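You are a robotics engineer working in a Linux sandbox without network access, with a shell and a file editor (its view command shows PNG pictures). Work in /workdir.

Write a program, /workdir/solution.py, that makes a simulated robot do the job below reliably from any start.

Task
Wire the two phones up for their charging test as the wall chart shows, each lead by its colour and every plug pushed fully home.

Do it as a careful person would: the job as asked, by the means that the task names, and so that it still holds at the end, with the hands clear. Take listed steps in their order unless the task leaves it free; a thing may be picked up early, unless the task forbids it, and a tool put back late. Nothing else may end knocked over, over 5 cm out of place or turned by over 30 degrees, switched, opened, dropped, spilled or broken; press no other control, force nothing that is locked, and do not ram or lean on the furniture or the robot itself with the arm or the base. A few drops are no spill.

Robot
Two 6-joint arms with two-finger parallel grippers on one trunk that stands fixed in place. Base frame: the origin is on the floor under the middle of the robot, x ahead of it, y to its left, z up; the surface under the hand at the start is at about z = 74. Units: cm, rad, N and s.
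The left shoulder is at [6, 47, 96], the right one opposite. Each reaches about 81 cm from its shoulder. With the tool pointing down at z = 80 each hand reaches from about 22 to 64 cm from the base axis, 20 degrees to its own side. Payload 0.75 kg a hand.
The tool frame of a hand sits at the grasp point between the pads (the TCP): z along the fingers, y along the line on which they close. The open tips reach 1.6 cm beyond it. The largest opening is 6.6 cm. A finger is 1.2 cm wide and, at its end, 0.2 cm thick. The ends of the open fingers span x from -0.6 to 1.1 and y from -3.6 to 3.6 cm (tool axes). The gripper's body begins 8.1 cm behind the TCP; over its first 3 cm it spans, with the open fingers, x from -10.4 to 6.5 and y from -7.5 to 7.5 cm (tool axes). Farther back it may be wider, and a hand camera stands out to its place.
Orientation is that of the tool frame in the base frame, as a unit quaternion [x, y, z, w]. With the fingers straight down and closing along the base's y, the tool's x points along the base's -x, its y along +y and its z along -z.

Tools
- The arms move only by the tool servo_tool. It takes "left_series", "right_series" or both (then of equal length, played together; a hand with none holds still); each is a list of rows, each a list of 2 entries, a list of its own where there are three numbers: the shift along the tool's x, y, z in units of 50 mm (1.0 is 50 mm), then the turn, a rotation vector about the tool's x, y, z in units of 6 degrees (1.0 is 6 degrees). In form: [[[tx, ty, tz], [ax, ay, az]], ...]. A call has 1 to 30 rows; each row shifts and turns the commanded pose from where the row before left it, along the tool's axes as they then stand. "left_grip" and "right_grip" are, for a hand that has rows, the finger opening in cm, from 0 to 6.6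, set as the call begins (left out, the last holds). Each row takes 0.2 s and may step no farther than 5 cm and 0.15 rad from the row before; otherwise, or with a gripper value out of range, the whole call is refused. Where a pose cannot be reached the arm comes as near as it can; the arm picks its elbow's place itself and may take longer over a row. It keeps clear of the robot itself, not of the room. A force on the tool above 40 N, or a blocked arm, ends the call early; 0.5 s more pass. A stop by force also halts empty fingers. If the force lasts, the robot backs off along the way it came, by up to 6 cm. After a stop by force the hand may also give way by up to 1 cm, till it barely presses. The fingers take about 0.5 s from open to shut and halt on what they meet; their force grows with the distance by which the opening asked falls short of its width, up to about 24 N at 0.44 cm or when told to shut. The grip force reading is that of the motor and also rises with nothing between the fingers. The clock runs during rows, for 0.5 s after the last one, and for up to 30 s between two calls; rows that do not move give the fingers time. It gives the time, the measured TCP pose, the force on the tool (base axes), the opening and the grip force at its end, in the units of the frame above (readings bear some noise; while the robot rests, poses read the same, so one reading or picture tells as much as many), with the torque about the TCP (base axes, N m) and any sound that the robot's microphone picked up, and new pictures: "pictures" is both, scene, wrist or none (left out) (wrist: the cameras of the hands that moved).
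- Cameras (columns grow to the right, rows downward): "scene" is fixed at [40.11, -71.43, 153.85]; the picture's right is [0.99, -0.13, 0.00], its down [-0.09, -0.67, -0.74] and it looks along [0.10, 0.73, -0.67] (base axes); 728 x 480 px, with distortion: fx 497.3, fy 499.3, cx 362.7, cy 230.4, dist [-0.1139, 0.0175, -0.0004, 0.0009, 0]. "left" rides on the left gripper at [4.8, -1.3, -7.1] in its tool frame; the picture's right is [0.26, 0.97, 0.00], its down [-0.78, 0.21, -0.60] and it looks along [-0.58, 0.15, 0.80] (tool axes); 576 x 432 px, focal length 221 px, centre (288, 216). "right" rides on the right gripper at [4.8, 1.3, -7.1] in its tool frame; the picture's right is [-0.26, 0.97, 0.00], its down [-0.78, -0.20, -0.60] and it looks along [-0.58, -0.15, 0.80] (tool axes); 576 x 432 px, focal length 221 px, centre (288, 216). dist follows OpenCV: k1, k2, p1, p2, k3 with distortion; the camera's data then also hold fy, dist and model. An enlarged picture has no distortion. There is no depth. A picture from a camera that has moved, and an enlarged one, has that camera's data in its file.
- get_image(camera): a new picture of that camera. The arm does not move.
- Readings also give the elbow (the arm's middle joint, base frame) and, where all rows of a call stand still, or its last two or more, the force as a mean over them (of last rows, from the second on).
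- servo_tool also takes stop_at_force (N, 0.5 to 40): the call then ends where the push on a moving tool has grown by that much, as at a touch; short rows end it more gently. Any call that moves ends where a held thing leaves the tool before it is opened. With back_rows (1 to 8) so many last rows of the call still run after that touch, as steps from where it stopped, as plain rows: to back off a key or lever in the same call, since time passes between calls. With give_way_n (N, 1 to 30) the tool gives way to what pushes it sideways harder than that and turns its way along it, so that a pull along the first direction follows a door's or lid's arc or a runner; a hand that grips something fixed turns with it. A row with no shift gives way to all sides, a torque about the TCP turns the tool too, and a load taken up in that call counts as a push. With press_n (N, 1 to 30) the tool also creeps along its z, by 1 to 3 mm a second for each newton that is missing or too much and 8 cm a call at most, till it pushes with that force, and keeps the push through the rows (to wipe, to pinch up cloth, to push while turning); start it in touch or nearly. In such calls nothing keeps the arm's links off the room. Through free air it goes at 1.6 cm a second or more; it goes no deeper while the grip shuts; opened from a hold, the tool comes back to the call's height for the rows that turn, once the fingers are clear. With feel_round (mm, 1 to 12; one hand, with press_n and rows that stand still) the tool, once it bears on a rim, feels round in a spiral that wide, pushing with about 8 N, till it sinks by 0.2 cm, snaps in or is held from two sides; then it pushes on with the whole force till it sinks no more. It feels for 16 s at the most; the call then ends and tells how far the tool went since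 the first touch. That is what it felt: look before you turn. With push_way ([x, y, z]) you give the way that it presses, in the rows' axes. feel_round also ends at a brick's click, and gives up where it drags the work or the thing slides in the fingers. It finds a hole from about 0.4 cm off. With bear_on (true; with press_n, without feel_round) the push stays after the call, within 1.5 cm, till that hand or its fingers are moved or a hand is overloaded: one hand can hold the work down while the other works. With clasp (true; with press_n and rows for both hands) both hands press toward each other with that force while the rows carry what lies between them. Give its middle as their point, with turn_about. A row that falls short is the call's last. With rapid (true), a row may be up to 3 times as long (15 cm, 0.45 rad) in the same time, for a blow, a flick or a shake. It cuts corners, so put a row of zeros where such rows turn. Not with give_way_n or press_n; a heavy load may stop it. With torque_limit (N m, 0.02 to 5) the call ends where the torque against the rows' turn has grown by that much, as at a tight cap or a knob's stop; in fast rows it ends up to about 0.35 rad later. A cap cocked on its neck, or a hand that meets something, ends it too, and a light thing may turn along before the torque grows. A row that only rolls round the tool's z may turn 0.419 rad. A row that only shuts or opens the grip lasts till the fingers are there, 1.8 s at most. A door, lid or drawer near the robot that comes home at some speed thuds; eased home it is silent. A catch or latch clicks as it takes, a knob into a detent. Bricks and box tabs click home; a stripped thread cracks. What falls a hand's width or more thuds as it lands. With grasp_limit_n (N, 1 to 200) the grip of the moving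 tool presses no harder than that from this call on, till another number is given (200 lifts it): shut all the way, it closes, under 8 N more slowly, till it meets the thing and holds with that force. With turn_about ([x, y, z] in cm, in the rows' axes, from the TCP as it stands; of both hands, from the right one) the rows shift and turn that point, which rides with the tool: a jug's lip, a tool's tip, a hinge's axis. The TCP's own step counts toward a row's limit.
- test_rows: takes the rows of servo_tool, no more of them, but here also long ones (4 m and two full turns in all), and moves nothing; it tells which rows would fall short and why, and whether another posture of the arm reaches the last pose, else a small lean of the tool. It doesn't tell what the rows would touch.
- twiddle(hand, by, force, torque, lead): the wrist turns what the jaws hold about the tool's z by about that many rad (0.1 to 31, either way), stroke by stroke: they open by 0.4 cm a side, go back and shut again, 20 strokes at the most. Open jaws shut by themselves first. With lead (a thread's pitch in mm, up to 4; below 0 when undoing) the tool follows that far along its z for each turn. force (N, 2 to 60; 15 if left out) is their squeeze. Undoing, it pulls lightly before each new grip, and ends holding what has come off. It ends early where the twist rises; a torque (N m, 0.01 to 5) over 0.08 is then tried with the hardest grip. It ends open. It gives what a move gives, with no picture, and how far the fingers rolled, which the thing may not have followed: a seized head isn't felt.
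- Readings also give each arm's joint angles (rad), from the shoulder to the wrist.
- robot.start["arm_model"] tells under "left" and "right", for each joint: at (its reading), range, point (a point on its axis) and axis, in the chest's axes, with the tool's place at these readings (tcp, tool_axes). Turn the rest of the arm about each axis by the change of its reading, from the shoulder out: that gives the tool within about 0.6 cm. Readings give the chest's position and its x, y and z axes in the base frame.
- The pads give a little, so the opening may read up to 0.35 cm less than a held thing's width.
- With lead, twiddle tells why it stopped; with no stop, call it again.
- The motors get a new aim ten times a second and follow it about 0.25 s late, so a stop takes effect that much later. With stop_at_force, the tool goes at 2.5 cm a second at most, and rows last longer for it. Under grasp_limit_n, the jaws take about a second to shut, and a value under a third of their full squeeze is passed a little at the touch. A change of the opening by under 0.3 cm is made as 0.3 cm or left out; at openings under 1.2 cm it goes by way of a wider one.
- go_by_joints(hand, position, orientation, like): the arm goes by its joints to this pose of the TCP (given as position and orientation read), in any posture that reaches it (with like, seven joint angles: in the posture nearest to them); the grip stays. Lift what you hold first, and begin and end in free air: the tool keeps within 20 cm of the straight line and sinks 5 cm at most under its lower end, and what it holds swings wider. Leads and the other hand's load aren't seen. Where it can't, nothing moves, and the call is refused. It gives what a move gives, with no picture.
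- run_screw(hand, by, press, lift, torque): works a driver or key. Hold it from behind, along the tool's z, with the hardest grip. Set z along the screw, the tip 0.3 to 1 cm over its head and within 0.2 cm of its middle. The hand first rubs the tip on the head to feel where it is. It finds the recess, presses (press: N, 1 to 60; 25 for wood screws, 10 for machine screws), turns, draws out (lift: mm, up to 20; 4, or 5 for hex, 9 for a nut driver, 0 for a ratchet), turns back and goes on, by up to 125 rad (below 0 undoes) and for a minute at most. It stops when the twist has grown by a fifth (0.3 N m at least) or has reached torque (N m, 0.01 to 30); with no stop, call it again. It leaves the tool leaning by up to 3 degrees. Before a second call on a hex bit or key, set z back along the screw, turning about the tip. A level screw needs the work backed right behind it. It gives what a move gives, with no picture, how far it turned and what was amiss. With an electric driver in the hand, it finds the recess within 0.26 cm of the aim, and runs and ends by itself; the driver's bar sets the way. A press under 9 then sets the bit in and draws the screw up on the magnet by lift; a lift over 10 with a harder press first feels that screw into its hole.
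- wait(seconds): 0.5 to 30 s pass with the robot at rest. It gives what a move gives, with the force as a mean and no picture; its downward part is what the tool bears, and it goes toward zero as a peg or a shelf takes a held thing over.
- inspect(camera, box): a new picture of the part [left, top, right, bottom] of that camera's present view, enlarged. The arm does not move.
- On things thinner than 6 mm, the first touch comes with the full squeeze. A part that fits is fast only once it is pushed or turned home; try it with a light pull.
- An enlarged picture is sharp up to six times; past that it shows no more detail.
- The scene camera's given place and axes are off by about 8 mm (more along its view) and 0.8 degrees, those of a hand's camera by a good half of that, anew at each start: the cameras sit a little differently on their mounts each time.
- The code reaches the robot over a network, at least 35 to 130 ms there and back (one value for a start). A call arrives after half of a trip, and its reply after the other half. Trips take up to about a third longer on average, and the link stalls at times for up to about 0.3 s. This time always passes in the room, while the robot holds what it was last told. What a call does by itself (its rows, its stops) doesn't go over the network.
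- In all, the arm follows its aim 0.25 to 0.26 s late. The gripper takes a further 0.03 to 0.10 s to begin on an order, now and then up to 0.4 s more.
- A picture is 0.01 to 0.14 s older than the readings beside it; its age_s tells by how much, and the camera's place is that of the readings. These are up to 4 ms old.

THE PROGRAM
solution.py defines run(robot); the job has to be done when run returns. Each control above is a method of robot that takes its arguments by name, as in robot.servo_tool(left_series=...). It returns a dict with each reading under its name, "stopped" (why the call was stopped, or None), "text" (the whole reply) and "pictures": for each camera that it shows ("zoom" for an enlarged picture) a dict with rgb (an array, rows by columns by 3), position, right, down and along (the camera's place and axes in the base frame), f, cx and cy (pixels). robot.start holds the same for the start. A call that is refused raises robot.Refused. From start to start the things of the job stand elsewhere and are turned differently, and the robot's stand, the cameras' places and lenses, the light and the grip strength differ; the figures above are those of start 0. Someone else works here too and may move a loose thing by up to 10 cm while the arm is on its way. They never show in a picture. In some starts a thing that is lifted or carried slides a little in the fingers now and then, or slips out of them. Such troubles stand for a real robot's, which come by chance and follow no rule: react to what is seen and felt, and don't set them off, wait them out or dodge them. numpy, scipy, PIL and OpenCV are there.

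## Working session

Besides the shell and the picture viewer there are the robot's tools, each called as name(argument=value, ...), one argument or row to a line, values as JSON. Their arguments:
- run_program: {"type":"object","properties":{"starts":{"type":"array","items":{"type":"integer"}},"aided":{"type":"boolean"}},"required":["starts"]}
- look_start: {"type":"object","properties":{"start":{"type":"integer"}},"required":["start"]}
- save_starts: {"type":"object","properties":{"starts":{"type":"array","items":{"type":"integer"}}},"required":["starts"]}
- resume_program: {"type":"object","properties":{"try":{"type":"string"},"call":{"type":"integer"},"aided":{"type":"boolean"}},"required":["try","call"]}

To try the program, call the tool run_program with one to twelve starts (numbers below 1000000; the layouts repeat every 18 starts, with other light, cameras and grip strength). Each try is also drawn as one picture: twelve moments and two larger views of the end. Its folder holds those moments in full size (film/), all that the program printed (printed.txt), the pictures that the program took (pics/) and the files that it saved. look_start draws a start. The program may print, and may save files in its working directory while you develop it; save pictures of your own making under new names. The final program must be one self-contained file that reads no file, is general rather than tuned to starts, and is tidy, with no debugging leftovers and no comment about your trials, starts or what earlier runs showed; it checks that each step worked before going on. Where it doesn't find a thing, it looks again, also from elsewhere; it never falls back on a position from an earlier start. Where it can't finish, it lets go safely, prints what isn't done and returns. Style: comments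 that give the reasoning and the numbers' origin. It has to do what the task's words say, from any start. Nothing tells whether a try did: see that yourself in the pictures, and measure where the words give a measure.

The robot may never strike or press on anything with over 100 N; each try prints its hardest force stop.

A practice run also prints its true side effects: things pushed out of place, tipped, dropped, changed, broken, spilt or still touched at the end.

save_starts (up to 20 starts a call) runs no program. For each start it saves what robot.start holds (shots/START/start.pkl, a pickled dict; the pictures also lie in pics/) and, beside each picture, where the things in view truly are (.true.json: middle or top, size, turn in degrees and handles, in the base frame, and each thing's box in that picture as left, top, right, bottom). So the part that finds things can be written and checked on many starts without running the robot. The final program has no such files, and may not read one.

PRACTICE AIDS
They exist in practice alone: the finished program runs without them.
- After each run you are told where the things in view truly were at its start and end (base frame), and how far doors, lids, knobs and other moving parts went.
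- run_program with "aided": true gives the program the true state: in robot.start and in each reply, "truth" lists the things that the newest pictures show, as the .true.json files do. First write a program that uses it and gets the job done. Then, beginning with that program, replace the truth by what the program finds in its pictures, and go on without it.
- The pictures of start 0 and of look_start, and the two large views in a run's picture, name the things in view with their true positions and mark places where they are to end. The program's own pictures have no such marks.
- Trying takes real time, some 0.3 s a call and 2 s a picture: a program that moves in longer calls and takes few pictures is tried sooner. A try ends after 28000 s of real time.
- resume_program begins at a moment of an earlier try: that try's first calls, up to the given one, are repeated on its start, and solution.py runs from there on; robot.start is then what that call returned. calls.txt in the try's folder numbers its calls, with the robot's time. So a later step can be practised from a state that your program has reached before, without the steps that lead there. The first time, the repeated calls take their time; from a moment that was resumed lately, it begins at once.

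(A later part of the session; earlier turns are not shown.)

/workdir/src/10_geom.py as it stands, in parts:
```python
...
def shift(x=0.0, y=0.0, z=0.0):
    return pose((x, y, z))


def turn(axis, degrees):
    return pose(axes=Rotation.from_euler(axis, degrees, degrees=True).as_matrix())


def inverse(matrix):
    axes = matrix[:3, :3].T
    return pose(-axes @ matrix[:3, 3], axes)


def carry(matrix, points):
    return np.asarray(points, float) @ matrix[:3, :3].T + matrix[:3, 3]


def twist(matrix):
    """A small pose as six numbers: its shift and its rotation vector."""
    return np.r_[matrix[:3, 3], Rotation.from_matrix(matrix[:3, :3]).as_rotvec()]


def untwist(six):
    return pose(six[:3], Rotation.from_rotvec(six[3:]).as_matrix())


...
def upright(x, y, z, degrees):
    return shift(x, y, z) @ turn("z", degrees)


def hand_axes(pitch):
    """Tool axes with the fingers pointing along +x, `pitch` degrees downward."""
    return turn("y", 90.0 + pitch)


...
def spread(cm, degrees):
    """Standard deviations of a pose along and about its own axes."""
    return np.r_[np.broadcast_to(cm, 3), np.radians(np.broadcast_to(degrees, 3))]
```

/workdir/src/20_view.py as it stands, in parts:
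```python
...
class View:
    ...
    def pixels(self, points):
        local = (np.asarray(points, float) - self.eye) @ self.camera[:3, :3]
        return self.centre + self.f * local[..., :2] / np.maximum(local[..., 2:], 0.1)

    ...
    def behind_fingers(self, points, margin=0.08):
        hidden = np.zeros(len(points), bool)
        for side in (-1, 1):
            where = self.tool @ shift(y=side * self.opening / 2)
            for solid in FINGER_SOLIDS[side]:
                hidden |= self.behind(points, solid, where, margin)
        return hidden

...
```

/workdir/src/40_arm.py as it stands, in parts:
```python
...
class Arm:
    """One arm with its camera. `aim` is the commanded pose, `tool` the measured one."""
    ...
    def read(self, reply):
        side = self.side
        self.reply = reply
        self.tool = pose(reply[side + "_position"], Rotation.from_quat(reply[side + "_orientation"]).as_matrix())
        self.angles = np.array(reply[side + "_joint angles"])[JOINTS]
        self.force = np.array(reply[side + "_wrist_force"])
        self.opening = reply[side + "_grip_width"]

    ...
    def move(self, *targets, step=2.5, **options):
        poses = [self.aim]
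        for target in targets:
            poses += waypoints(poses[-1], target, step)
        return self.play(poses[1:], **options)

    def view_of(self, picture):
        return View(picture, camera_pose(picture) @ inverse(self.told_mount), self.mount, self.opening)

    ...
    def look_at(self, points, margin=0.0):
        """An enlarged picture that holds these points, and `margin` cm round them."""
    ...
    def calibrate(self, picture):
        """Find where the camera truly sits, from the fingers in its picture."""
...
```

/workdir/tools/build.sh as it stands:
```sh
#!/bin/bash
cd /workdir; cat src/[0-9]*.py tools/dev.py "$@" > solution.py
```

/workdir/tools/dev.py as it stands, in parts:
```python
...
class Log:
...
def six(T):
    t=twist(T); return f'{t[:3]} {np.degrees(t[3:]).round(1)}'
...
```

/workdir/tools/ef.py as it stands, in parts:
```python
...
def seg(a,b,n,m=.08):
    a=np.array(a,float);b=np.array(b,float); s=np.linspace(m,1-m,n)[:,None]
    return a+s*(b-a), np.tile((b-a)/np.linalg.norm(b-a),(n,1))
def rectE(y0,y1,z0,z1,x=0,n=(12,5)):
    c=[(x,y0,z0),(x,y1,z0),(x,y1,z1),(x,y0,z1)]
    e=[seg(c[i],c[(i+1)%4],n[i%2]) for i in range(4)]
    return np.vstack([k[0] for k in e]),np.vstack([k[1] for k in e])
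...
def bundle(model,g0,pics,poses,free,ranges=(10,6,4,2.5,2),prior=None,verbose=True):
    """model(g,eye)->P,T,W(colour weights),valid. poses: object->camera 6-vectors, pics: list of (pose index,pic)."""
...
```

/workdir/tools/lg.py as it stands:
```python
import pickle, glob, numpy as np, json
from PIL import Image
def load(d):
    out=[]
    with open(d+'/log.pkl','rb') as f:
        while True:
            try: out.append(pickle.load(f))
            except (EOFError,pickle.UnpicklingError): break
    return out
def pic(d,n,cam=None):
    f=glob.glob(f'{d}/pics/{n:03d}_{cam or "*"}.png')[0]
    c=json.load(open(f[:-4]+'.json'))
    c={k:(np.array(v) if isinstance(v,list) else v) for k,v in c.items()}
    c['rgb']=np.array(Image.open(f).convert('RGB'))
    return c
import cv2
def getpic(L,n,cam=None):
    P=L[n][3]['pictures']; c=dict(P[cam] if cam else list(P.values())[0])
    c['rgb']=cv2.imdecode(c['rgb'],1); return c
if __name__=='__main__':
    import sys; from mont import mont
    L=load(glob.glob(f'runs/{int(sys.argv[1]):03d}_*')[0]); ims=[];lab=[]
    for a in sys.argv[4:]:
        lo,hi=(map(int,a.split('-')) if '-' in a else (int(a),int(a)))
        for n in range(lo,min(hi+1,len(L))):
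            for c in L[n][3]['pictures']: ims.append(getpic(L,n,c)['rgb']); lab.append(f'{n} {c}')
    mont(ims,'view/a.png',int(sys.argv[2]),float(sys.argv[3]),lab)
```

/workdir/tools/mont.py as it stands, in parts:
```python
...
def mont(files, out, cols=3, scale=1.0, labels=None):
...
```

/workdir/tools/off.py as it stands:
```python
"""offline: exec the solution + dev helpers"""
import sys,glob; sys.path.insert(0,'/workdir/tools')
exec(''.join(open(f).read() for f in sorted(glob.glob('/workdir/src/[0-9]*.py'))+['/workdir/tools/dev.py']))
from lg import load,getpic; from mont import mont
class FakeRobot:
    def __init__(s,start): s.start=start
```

View /workdir/view/a.png

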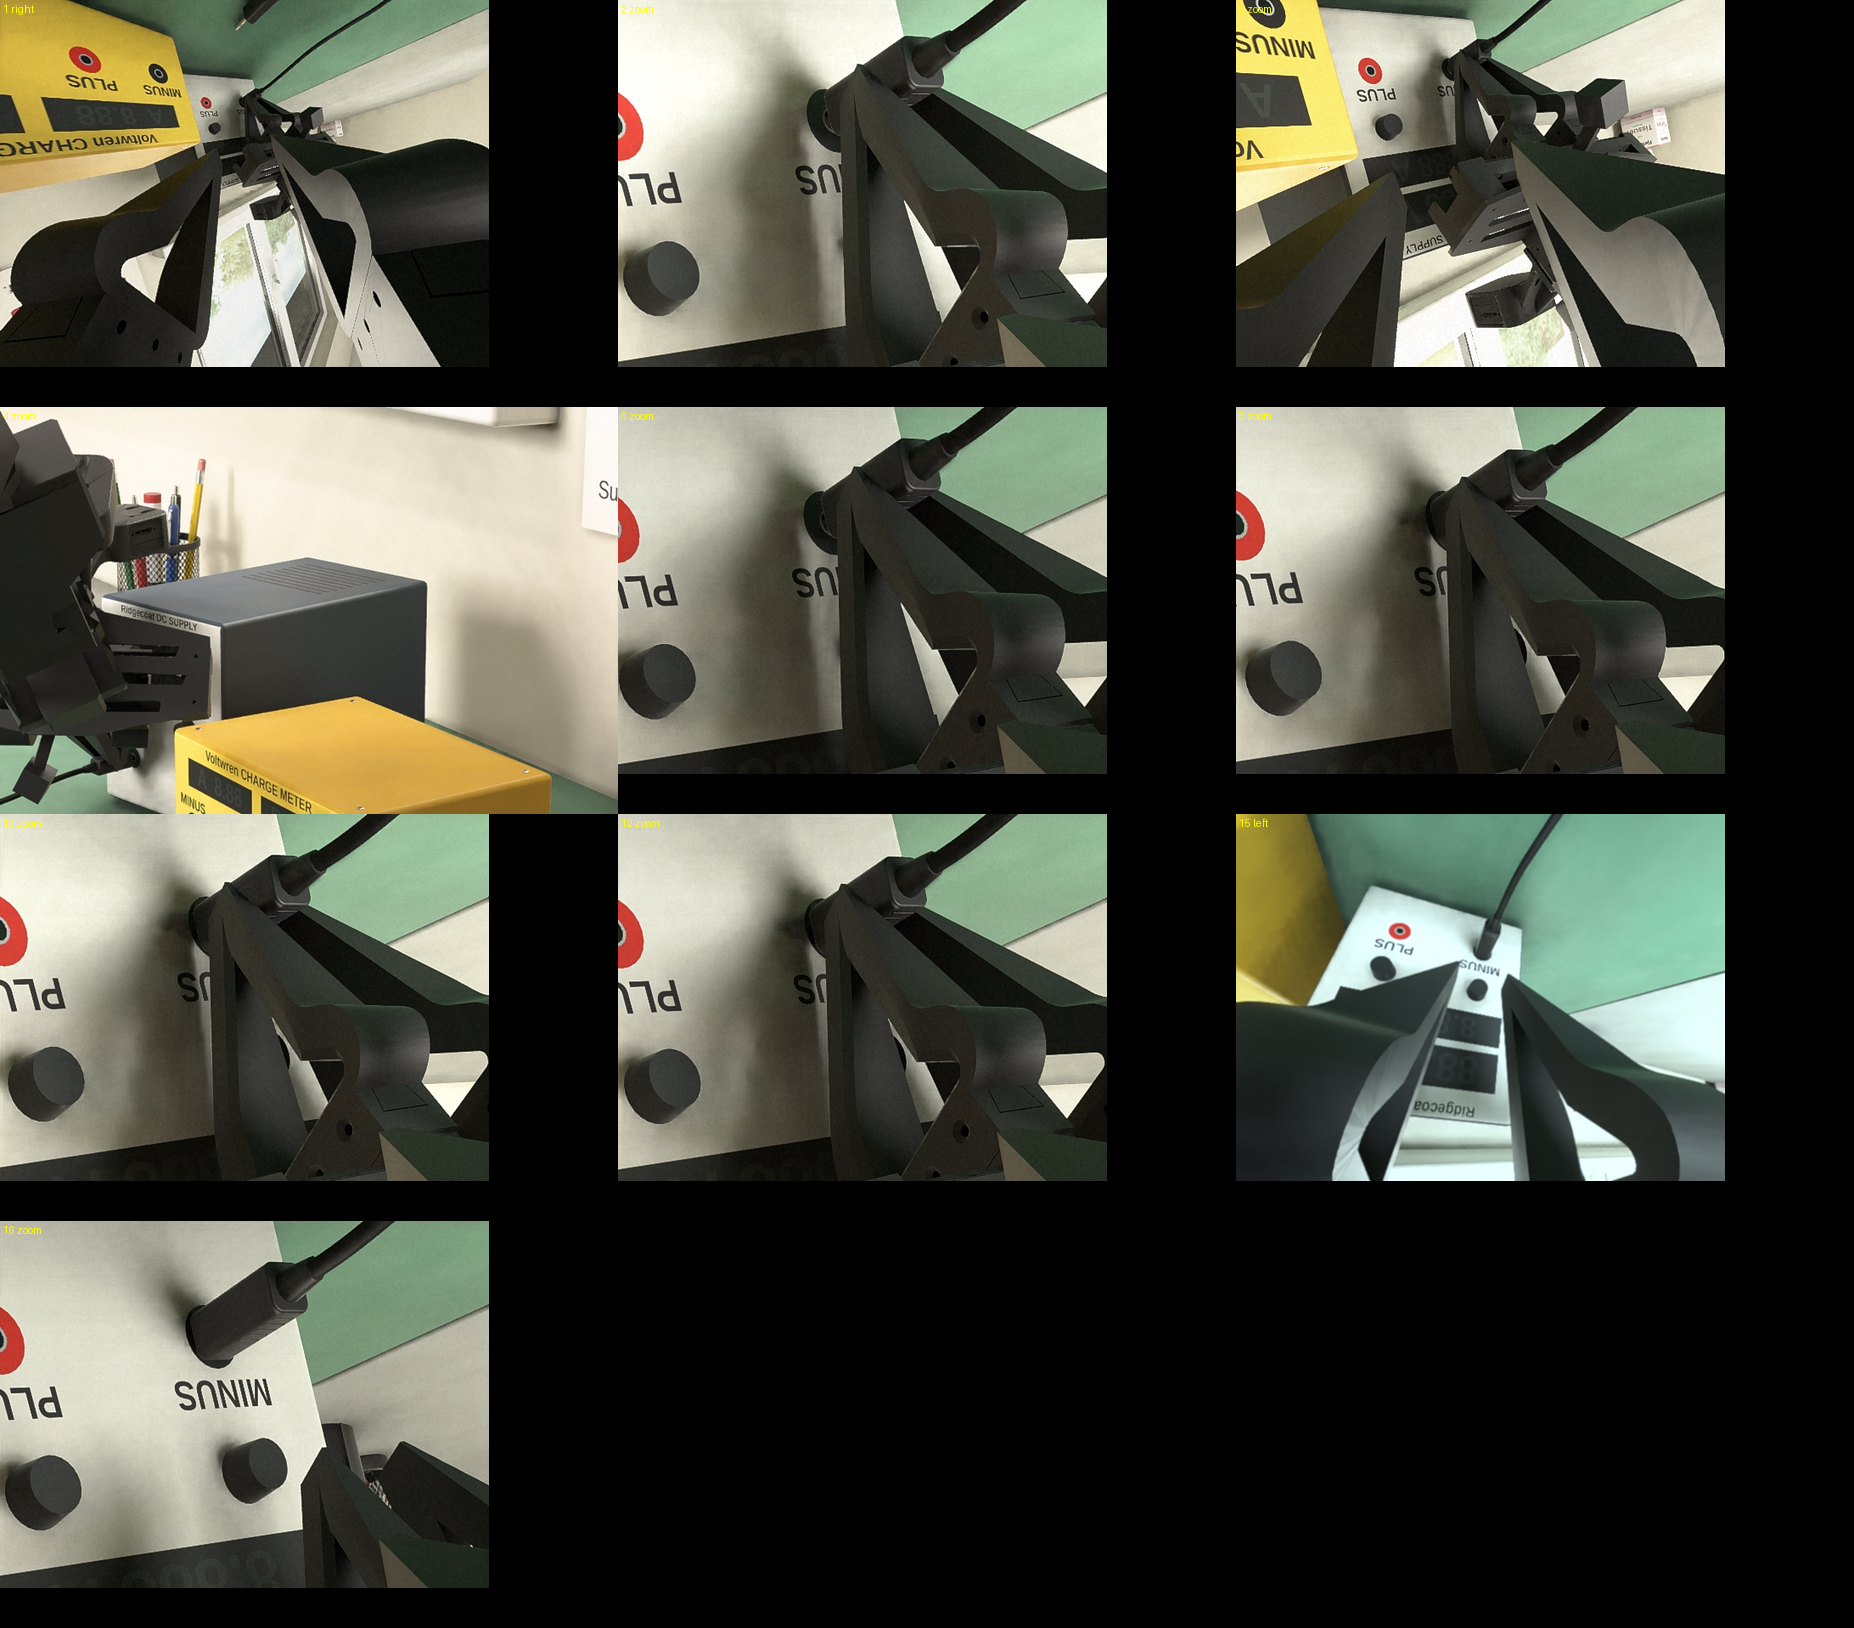

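```bash
cd /workdir
python3 tools/lg.py 3 3 0.9 15-26; cat tools/ef.py | head -80
```

```text
"""offline edge fitting for measuring geometry"""
import numpy as np, cv2
from scipy.spatial.transform import Rotation as Rot
from scipy.optimize import least_squares
from scipy.ndimage import gaussian_filter1d
from scipy.spatial import ConvexHull
np.set_printoptions(precision=3,suppress=True,linewidth=190)
def camR(c): return Rot.from_matrix(np.column_stack([c['right'],c['down'],c['along']])).as_matrix()
def proj(c,Pc): return np.c_[c['cx']-.5+c['f']*Pc[:,0]/Pc[:,2], c['cy']-.5+c['f']*Pc[:,1]/Pc[:,2]]
def seg(a,b,n,m=.08):
    a=np.array(a,float);b=np.array(b,float); s=np.linspace(m,1-m,n)[:,None]
    return a+s*(b-a), np.tile((b-a)/np.linalg.norm(b-a),(n,1))
def rectE(y0,y1,z0,z1,x=0,n=(12,5)):
    c=[(x,y0,z0),(x,y1,z0),(x,y1,z1),(x,y0,z1)]
    e=[seg(c[i],c[(i+1)%4],n[i%2]) for i in range(4)]
    return np.vstack([k[0] for k in e]),np.vstack([k[1] for k in e])
def circE(y,z,r,x=0,n=20):
    a=np.arange(n)*2*np.pi/n
    return np.c_[0*a+x,y+r*np.cos(a),z+r*np.sin(a)],np.c_[0*a,-np.sin(a),np.cos(a)]
def search(img,uv,nrm,rng,w=None,sig=None):
    s=np.arange(-rng-2,rng+2.01,.5); t=np.c_[-nrm[:,1],nrm[:,0]]
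    pr=0
    for k in(-1,0,1):
        m=(uv[:,None]+s[None,:,None]*nrm[:,None]+k*t[:,None]).astype('f4'); pr=pr+cv2.remap(img,m,None,cv2.INTER_LINEAR,borderMode=cv2.BORDER_REPLICATE)/3
    d=gaussian_filter1d(pr,1.6,axis=1,order=1,mode='nearest')*2
    g=np.linalg.norm(d,axis=2) if w is None else np.where(np.abs(w).sum(1)[:,None]>0,np.einsum('nsk,nk->ns',-d,w),np.linalg.norm(d,axis=2))
    gw=g*np.exp(-.5*(s/(sig or rng))**2); pk=np.zeros_like(g,bool); pk[:,1:-1]=(g[:,1:-1]>=g[:,:-2])&(g[:,1:-1]>g[:,2:])
    i=np.clip(np.argmax(np.where(pk,gw,-1),1),1,len(s)-2); r=np.arange(len(i)); a,b,c=g[r,i-1],g[r,i],g[r,i+1]
    off=s[i]+.5*np.clip(.5*(a-c)/(a-2*b+c-1e-9),-1,1)
    H,W=img.shape[:2]; ok=(uv[:,0]>3)&(uv[:,0]<W-4)&(uv[:,1]>3)&(uv[:,1]<H-4)&(b>2)&pk[r,i]
    return off,ok
def bundle(model,g0,pics,poses,free,ranges=(10,6,4,2.5,2),prior=None,verbose=True):
    """model(g,eye)->P,T,W(colour weights),valid. poses: object->camera 6-vectors, pics: list of (pose index,pic)."""
    g=dict(g0); poses=[np.array(p,float) for p in poses]
    imgs=[c['rgb'].astype('f4') for _,c in pics]
    for rng in ranges:
        obs=[]
        for (k,c),img in zip(pics,imgs):
            R=Rot.from_rotvec(poses[k][:3]).as_matrix(); t=poses[k][3:]; eye=-R.T@t
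            P,T,W,val=model(g,eye,None,k); Pc=P@R.T+t; uv=proj(c,Pc); d=proj(c,Pc+.01*T@R.T)-uv; d/=np.linalg.norm(d,axis=1)[:,None]+1e-12
            nrm=np.c_[d[:,1],-d[:,0]]*c.get('sgn',1)
            off,ok=search(img,uv,nrm,rng,W); ok&=val&(Pc[:,2]>1)
            if 'mask' in c: ok&=~c['mask'][np.clip(uv[:,1].astype(int),0,431),np.clip(uv[:,0].astype(int),0,575)]
            obs.append((uv+off[:,None]*nrm,nrm,ok,eye))
        def res(x):
            gg=dict(g); gg.update(zip(free,x)); out=[]
            for (k,c),(m,nrm,ok,eye) in zip(pics,obs):
                p=x[len(free)+6*k:][:6]; P=model(gg,eye,g,k)[0][ok]
                out.append(((proj(c,P@Rot.from_rotvec(p[:3]).as_matrix().T+p[3:])-m[ok])*nrm[ok]).sum(1))
            out.append([(gg[n]-g0[n])*.5 for n in free])
            if prior: out.append(prior(gg,x[len(free):].reshape(-1,6)))
            return np.concatenate(out)
        f=least_squares(res,np.r_[[g[n] for n in free],np.concatenate(poses)],loss='cauchy',f_scale=max(.4,rng/5),x_scale='jac',max_nfev=25)
        g.update(zip(free,f.x)); poses=list(f.x[len(free):].reshape(-1,6))
        if verbose: print('rng',rng,'n',len(f.fun),'med',np.median(np.abs(f.fun)).round(3))
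    ims=[]
    for (k,c),(m,nrm,ok,eye) in zip(pics,obs):
        im=c['rgb'].copy(); p=poses[k]; P,T,W,val=model(g,eye,None,k); uv=proj(c,P@Rot.from_rotvec(p[:3]).as_matrix().T+p[3:])
        for u,mm,o,v in zip(uv,m,ok,val):
            if v and np.abs(u).max()<2000: cv2.circle(im,(int(u[0]*16),int(u[1]*16)),16,(0,255,255) if o and np.linalg.norm(u-mm)<1 else (255,0,255),-1,cv2.LINE_AA,4)
        ims.append(im)
    return g,poses,ims
def pnp(c,P,uv,guess=None):
    P=np.array(P,float);uv=np.array(uv,float)
    K=np.array([[c['f'],0,c['cx']-.5],[0,c['f'],c['cy']-.5],[0,0,1]])
    if guess is None: ok,r,t=cv2.solvePnP(P,uv,K,None,flags=cv2.SOLVEPNP_SQPNP); return np.r_[r.ravel(),t.ravel()]
    f=least_squares(lambda p:np.r_[(proj(c,P@Rot.from_rotvec(p[:3]).as_matrix().T+p[3:])-uv).ravel(),(p-guess)*[30,30,30,1,1,1]],guess); return f.x
def nominal(c,o,yaw):
    Rc=camR(c); Ro=Rot.from_euler('z',yaw,degrees=True).as_matrix()
    return np.r_[Rot.from_matrix(Rc.T@Ro).as_rotvec(),Rc.T@(np.array(o)-c['position'])]
def apparent(c,p):
    Rc=camR(c); return Rc@p[3:]+c['position'],np.degrees(Rot.from_matrix(Rc@Rot.from_rotvec(p[:3]).as_matrix()).as_euler('xyz'))Traceback (most recent call last):
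  File "/workdir/tools/lg.py", line 26, in <module>
    for c in L[n][3]['pictures']: ims.append(getpic(L,n,c)['rgb']); lab.append(f'{n} {c}')
                                             ~~~~~~^^^^^^^
  File "/workdir/tools/lg.py", line 19, in getpic
    c['rgb']=cv2.imdecode(c['rgb'],1); return c
                          ~^^^^^^^
KeyError: 'rgb'
```

View /workdir/view/a.png

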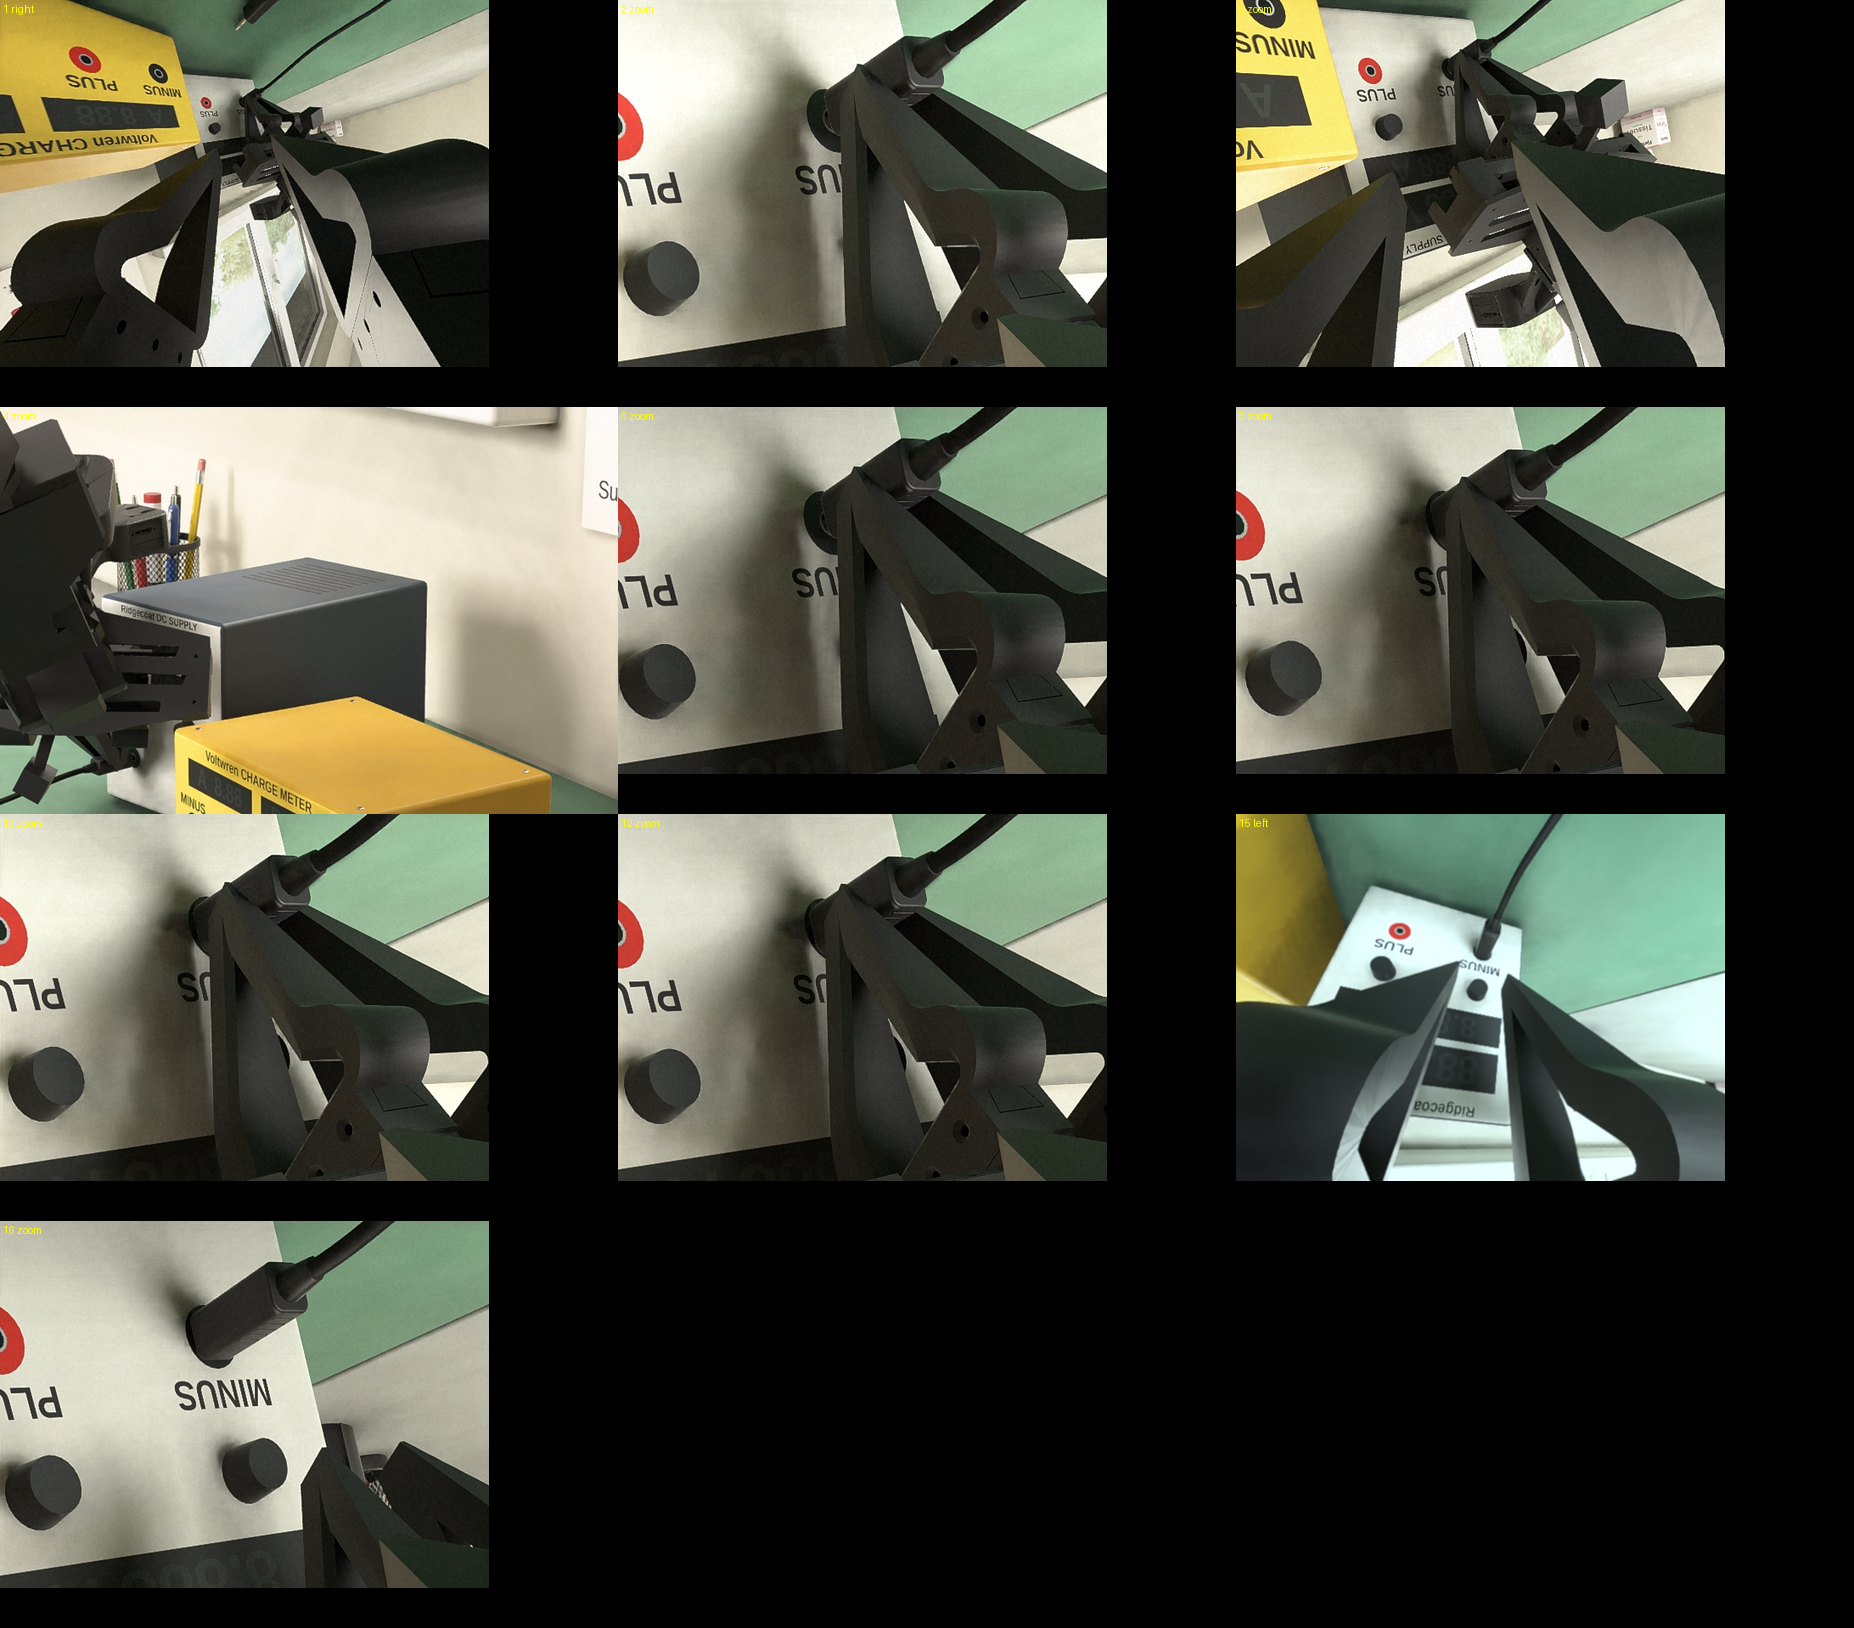

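```bash
cd /workdir && cat > exp4.py <<'E'
def run(robot):
    robot=Log(robot); TR={t['name']:t for t in robot.truth}
    arm=Arm(robot,'right'); print(arm.calibrate(robot.start['pictures']['right']))
    t=TR['phone holder']; dev=upright(*t['centre'][:2],74,t['yaw']+90)@shift(-7.5)
    for x,y,z,yaw,p,r in [(-10,0,16,0,75,13),(-7,0,10,0,70,12),(-4,5.5,7,0,70,5),(-2,5.5,5,0,65,4),(-4,0,7,20,65,10),(-4,-5.5,7,0,70,5),(-2,-5.5,5,0,65,4),(-6,-5.5,6,15,45,6),(-6,5.5,6,15,45,6),(2,0,16,0,85,14)]:
        arm.move(dev@shift(x,y,z)@turn('z',yaw)@hand_axes(p),rest=4)
        arm.look_at(carry(dev,[(0,y,3)]),r)
    arm.move(shift(32,-15,104)@hand_axes(90))
    v=robot.start['pictures']['scene']; b=t
    print(t)
E
tools/build.sh exp4.py
```

```text
(no output)
```

run_program(
  starts=[0],
  aided=true,
)

```text
start 0: the program ran to its end; ended at 27 s after 21 calls; force stops 0; side effects: none; picture: runs/009_start0/film.png
truly, at the start (base frame, cm): red lead middle [30.4, 6.1, 74.3]; red banana plug middle [41.2, 12.4, 74.5], turned -79.0 degrees; red banana plug middle [42.8, 4.6, 74.5], turned -79.0 degrees; black lead middle [30.4, 30.5, 74.3]; black banana plug middle [42.8, 31.3, 74.5], turned -105.0 degrees; black banana plug middle [40.7, 23.6, 74.5], turned -105.0 degrees; blue lead middle [27.3, -7.2, 74.2]; blue wide usb plug middle [38.7, -3.1, 74.5], turned -90.0 degrees; blue small usb plug middle [38.8, -11.1, 74.4], turned -90.0 degrees; white lead middle [34.9, -19.7, 74.2]; white wide usb plug middle [46.7, -22.2, 74.5], turned -121.0 degrees; white small usb plug middle [42.6, -29.1, 74.4], turned -121.0 degrees; charge meter middle [58.0, 5.5, 78.8], turned -90.0 degrees; bench supply middle [60.4, 25.3, 81.5], turned -92.0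 degrees; phone holder middle [61.3, -17.6, 76.3], turned -89.0 degrees
truly, at the end (base frame, cm): red lead middle [30.4, 6.1, 74.3]; red banana plug middle [41.2, 12.4, 74.5], turned -79.0 degrees; red banana plug middle [42.8, 4.6, 74.5], turned -79.0 degrees; black lead middle [30.4, 30.5, 74.3]; black banana plug middle [42.8, 31.3, 74.5], turned -105.0 degrees; black banana plug middle [40.7, 23.6, 74.5], turned -105.0 degrees; blue lead middle [27.3, -7.2, 74.2]; blue wide usb plug middle [38.7, -3.1, 74.5], turned -90.0 degrees; blue small usb plug middle [38.8, -11.1, 74.4], turned -90.0 degrees; white lead middle [34.9, -19.7, 74.2]; white wide usb plug middle [46.7, -22.2, 74.5], turned -121.0 degrees; white small usb plug middle [42.6, -29.1, 74.4], turned -121.0 degrees; charge meter middle [58.0, 5.5, 78.8], turned -90.0 degrees; bench supply middle [60.4, 25.3, 81.5], turned -92.0 degrees; phone holder middle [61.3, -17.6, 76.3], turned -89.0 degrees
True
{'name': 'phone holder', 'centre': [61.3, -17.6, 76.3], 'size': [22.0, 15.2, 4.7], 'yaw': -89.0, 'tilt': 0, 'foot_top_z': [74.0, 78.7]}
```

```bash
cd /workdir && python3 tools/lg.py 9 3 1 1-30
```

```text
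(no output)
```

View /workdir/view/a.png

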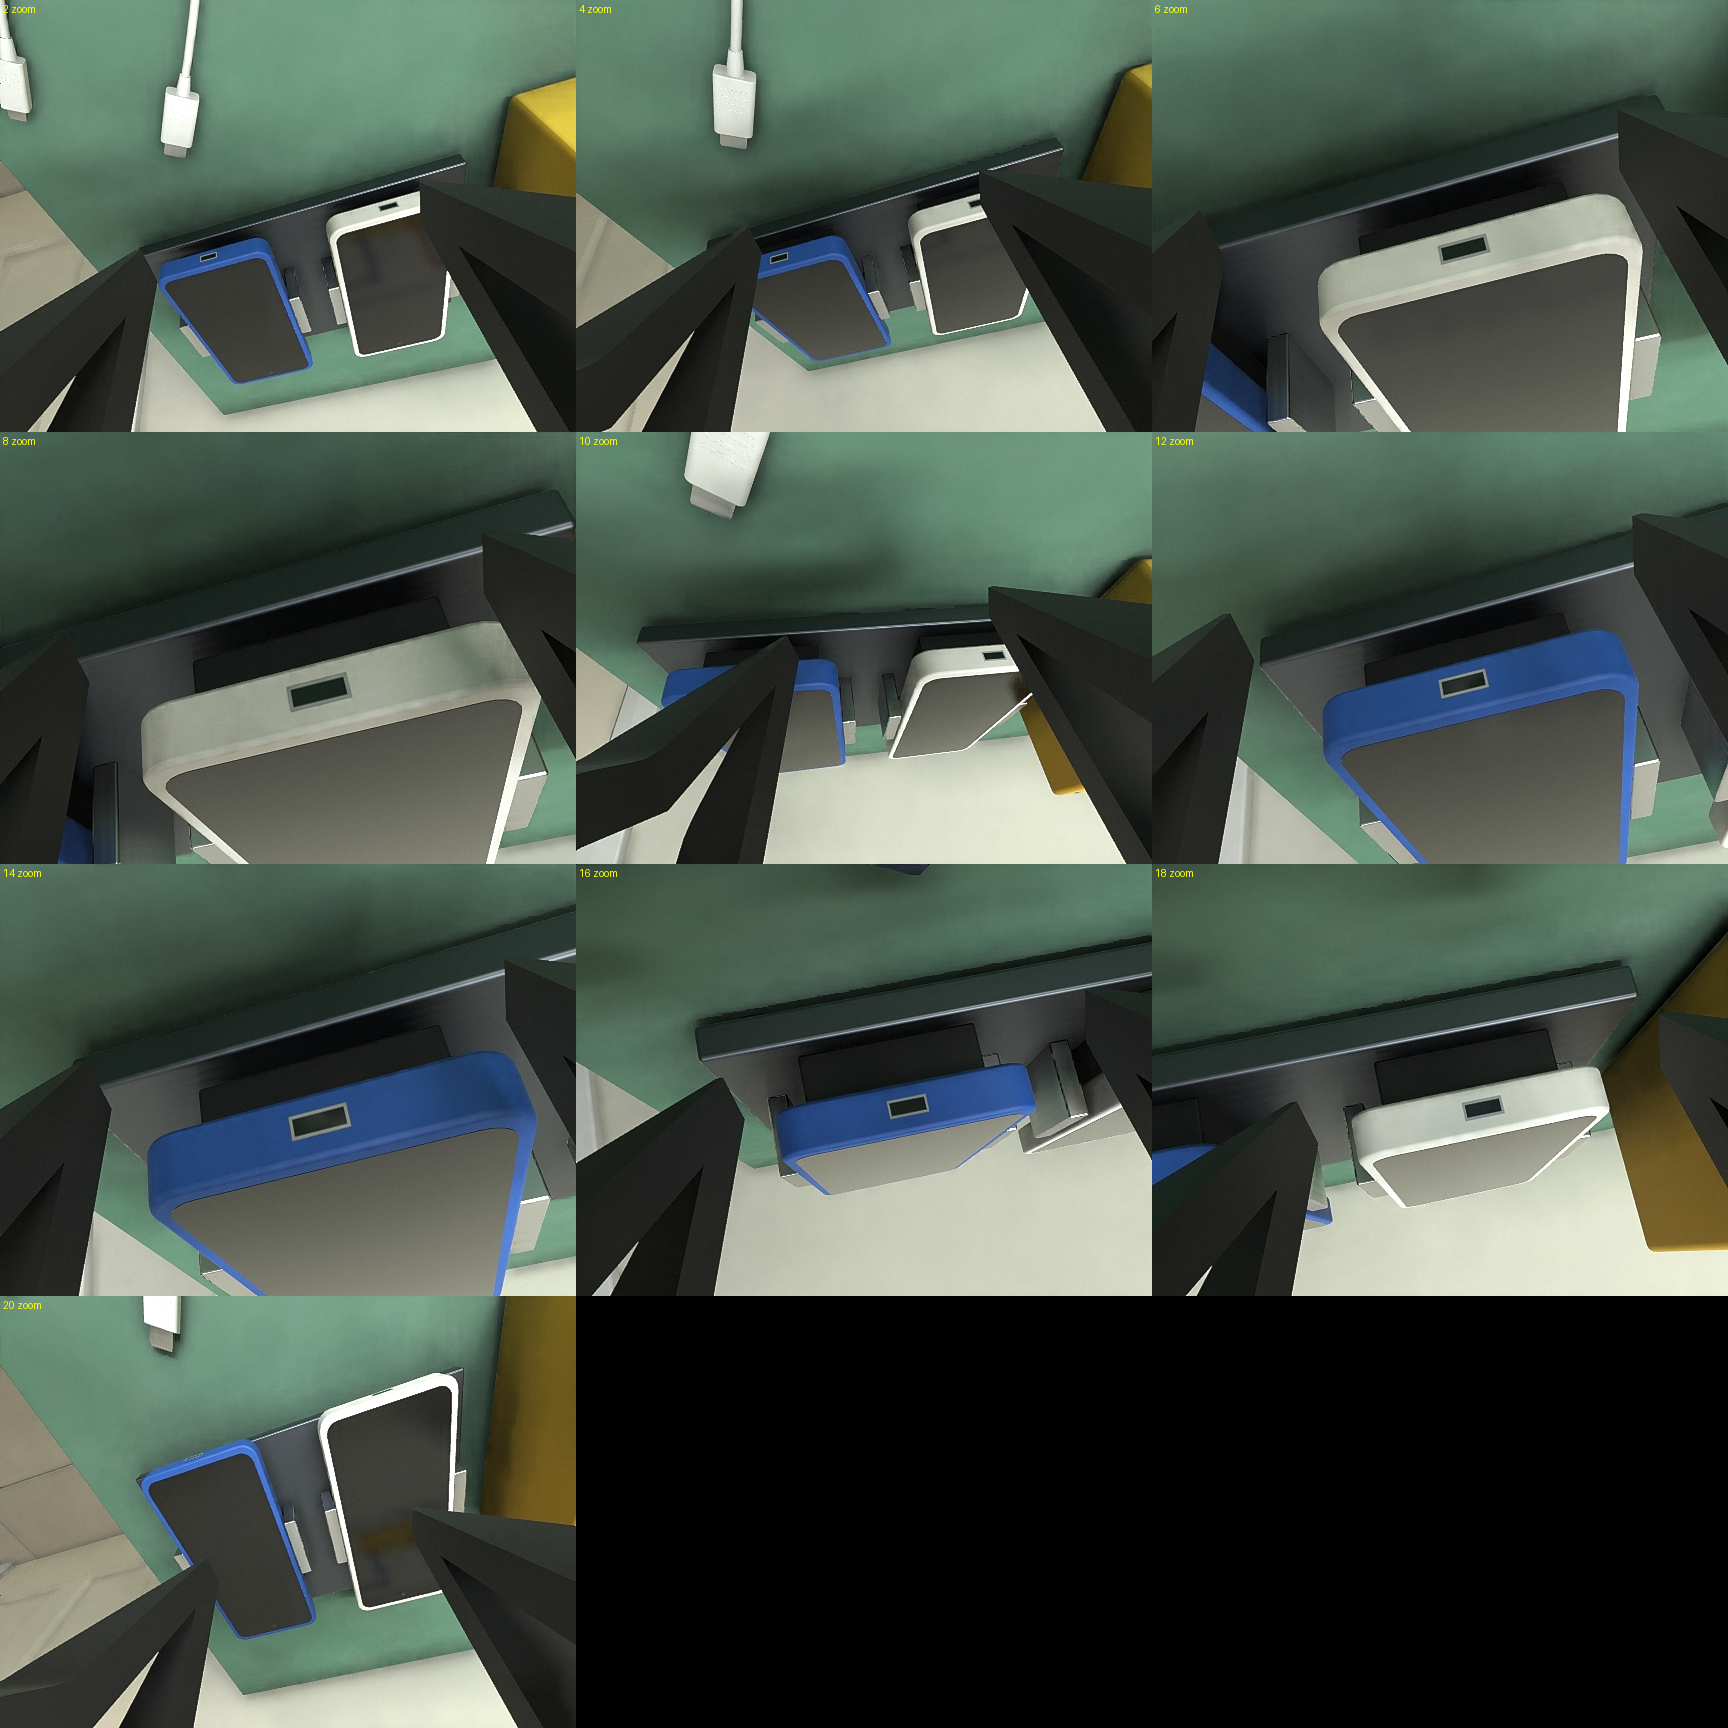

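```bash
cd /workdir && cat > tools/holderm.py <<'E'
exec(open('/workdir/tools/off.py').read())
import ef
L=load('runs/009_start0'); arm=Arm(FakeRobot(dict(L[0][3],pictures={'right':getpic(L,0,'right')})),'right'); arm.calibrate(getpic(L,0,'right'))
ns=list(range(2,21,2)); pics=[getpic(L,n) for n in ns]; views=[arm.view_of(p) for p in pics]
dev=upright(61.3,-17.6,74,1)@shift(-7.6)
# manual points: port centres, screen front corners (approx), base corners
man={2:[('pw',388,206),('pb',208,257),('btl',465,162),('btr',140,255),('bbl',462,155),('swb',362,354),('sbb',238,382)],
4:[('pb',203,258),('btl',487,149),('bbl',483,140),('swb',362,333),('sbb',236,359)],
6:[('pw',312,249),('swi',190,322),('swo',474,256)],8:[('pw',319,260),('swi',170,342),('swo',519,270)],
10:[('pw',418,224),('btr',62,208),('swi',340,249),('sbi',256,249)],12:[('pb',311,252),('btr',109,234),('sbo',192,323),('sbi',470,259)],
14:[('pb',319,258),('sbo',174,345),('sbi',516,267)],16:[('pb',332,242),('btr',126,196),('sbo',222,296),('sbi',443,252)],
18:[('pw',331,244),('btl',484,130),('swi',222,300),('swo',444,253)],20:[('swi',332,131),('swo',448,91),('sbo',151,194),('sbi',247,158),('swb',364,310),('sbb',247,341)]}
def pts(g):
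    c,s,zt=g['cy'],g['hw']-g['si'],g['zt']
    return dict(pw=(0,c,4),pb=(0,-c,4),btl=(g['bx'],11,g['bz']),btr=(g['bx'],-11,g['bz']),bbl=(g['bx'],11,.2),swi=(.5,c-s+.15,zt),swo=(.5,c+s-.15,zt),sbi=(.5,-c+s-.15,zt),sbo=(.5,-c-s+.15,zt),swb=(g['L']-.5,c-s+.15,zt),sbb=(g['L']-.5,-c-s+.15,zt))
g=dict(cy=5.5,hw=3.7,si=.35,zt=4.65,zb=3.35,bx=.6,bz=1.2,b0=.2,L=15.2,pw=.96,ph=.39,zp=4.,sf=.35)
from scipy.optimize import least_squares
fr=['cy','hw','bx','bz','zt']
def res(x):
    gg=dict(g,**dict(zip(fr,x))); P=pts(gg); out=[]
    for k,(n,v) in enumerate(zip(ns,views)):
        e=x[len(fr)+6:][6*k:][:6]; w=dev@untwist(x[len(fr):][:6])@untwist(e)
        out+=list((v.pixels(carry(w,[P[m[0]] for m in man[n]]))-[m[1:] for m in man[n]]).ravel()/2)+list(e/spread(.4,1))
    return np.array(out)
x=least_squares(res,np.r_[[g[k] for k in fr],np.zeros(66)],loss='soft_l1').x; g.update(zip(fr,x)); print(g,x[len(fr):][:6])
poses=[]
for k,v in enumerate(views):
    t=twist(inverse(v.camera)@dev@untwist(x[len(fr):][:6])@untwist(x[len(fr)+6:][6*k:][:6])); poses.append(np.r_[t[3:],t[:3]])
def model(g,eye,g0,k):
    E=[]
    for c in (g['cy'],-g['cy']):
        s=g['hw']-g['si']; zt=g['zt']
        E+=[ef.rectE(c-g['pw']/2,c+g['pw']/2,g['zp']-g['ph']/2,g['zp']+g['ph']/2,n=(8,4)),ef.seg((0,c-2.5,g['zb']),(0,c+2.5,g['zb']),12),
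            ef.seg((g['sf'],c-2.5,zt),(g['sf'],c+2.5,zt),12),ef.seg((g['L']-g['sf'],c-2.5,zt),(g['L']-g['sf'],c+2.5,zt),8)]
        for a in(-1,1): E+=[ef.seg((1,c+a*s,zt),(14,c+a*s,zt),16)]
    E+=[ef.seg((g['bx'],-11,g['b0']),(g['bx'],11,g['b0']),25),ef.seg((g['bx'],11,g['b0']),(g['bx'],11,g['bz']),4),ef.seg((g['bx'],-11,g['b0']),(g['bx'],-11,g['bz']),4)]
    P=np.vstack([e[0] for e in E]);T=np.vstack([e[1] for e in E])
    if g0 is not None: return (P,)
    t=poses[k]; w=views[k].camera@untwist(np.r_[t[3:],t[:3]])
    return P,T,np.zeros_like(P),~views[k].behind_fingers(carry(w,P),.15)
p0=[p.copy() for p in poses]
g,ps,ims=ef.bundle(model,g,list(enumerate(pics)),poses,['cy','hw','zt','zb','bx','b0','pw','ph','sf','L'],ranges=(6,4,2.5,2),prior=lambda gg,p:((p-p0)*[20,20,20,1,1,1]).ravel())
print({k:round(v,3) for k,v in g.items()}); mont(ims,'view/a.png',3,1,list(map(str,ns)))
for p,v in zip(ps,views): print(six(v.camera@untwist(np.r_[p[3:],p[:3]])))
E
python3 tools/holderm.py
```

```text
{'cy': np.float64(5.451613722942786), 'hw': np.float64(3.6862248149248287), 'si': 0.35, 'zt': np.float64(4.780247392302652), 'zb': 3.35, 'bx': np.float64(0.9282542062465211), 'bz': np.float64(1.1751343627873274), 'b0': 0.2, 'L': 15.2, 'pw': 0.96, 'ph': 0.39, 'zp': 4.0, 'sf': 0.35} [ 0.087  0.449  0.096 -0.02  -0.01   0.034]
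rng 6 n 1311 med 0.217
rng 4 n 1305 med 0.168
rng 2.5 n 1306 med 0.119
rng 2 n 1307 med 0.107
{'cy': np.float64(5.521), 'hw': np.float64(3.706), 'si': 0.35, 'zt': np.float64(4.718), 'zb': np.float64(3.408), 'bx': np.float64(0.707), 'bz': np.float64(1.175), 'b0': np.float64(0.306), 'L': np.float64(15.289), 'pw': np.float64(0.962), 'ph': np.float64(0.359), 'zp': 4.0, 'sf': np.float64(0.417)}
[ 54.173 -17.647  74.214] [-1.6 -1.2  2.9]
[ 53.941 -17.426  74.19 ] [-1.5 -1.   3.3]
[ 54.053 -17.446  74.235] [-1.4 -1.4  3.1]
[ 53.955 -17.404  74.264] [-1.5 -1.2  3.2]
[ 53.671 -17.308  74.069] [-1.7 -1.   3.4]
[ 53.594 -17.415  73.935] [-1.5 -1.   3.4]
[ 53.518 -17.319  73.949] [-1.5 -0.9  3.5]
[ 53.101 -16.777  73.951] [-1.4 -0.4  3.8]
[ 53.646 -16.876  74.318] [-1.3 -0.9  3.6]
[ 54.079 -18.183  73.833] [-2.  -1.   2.2]
```

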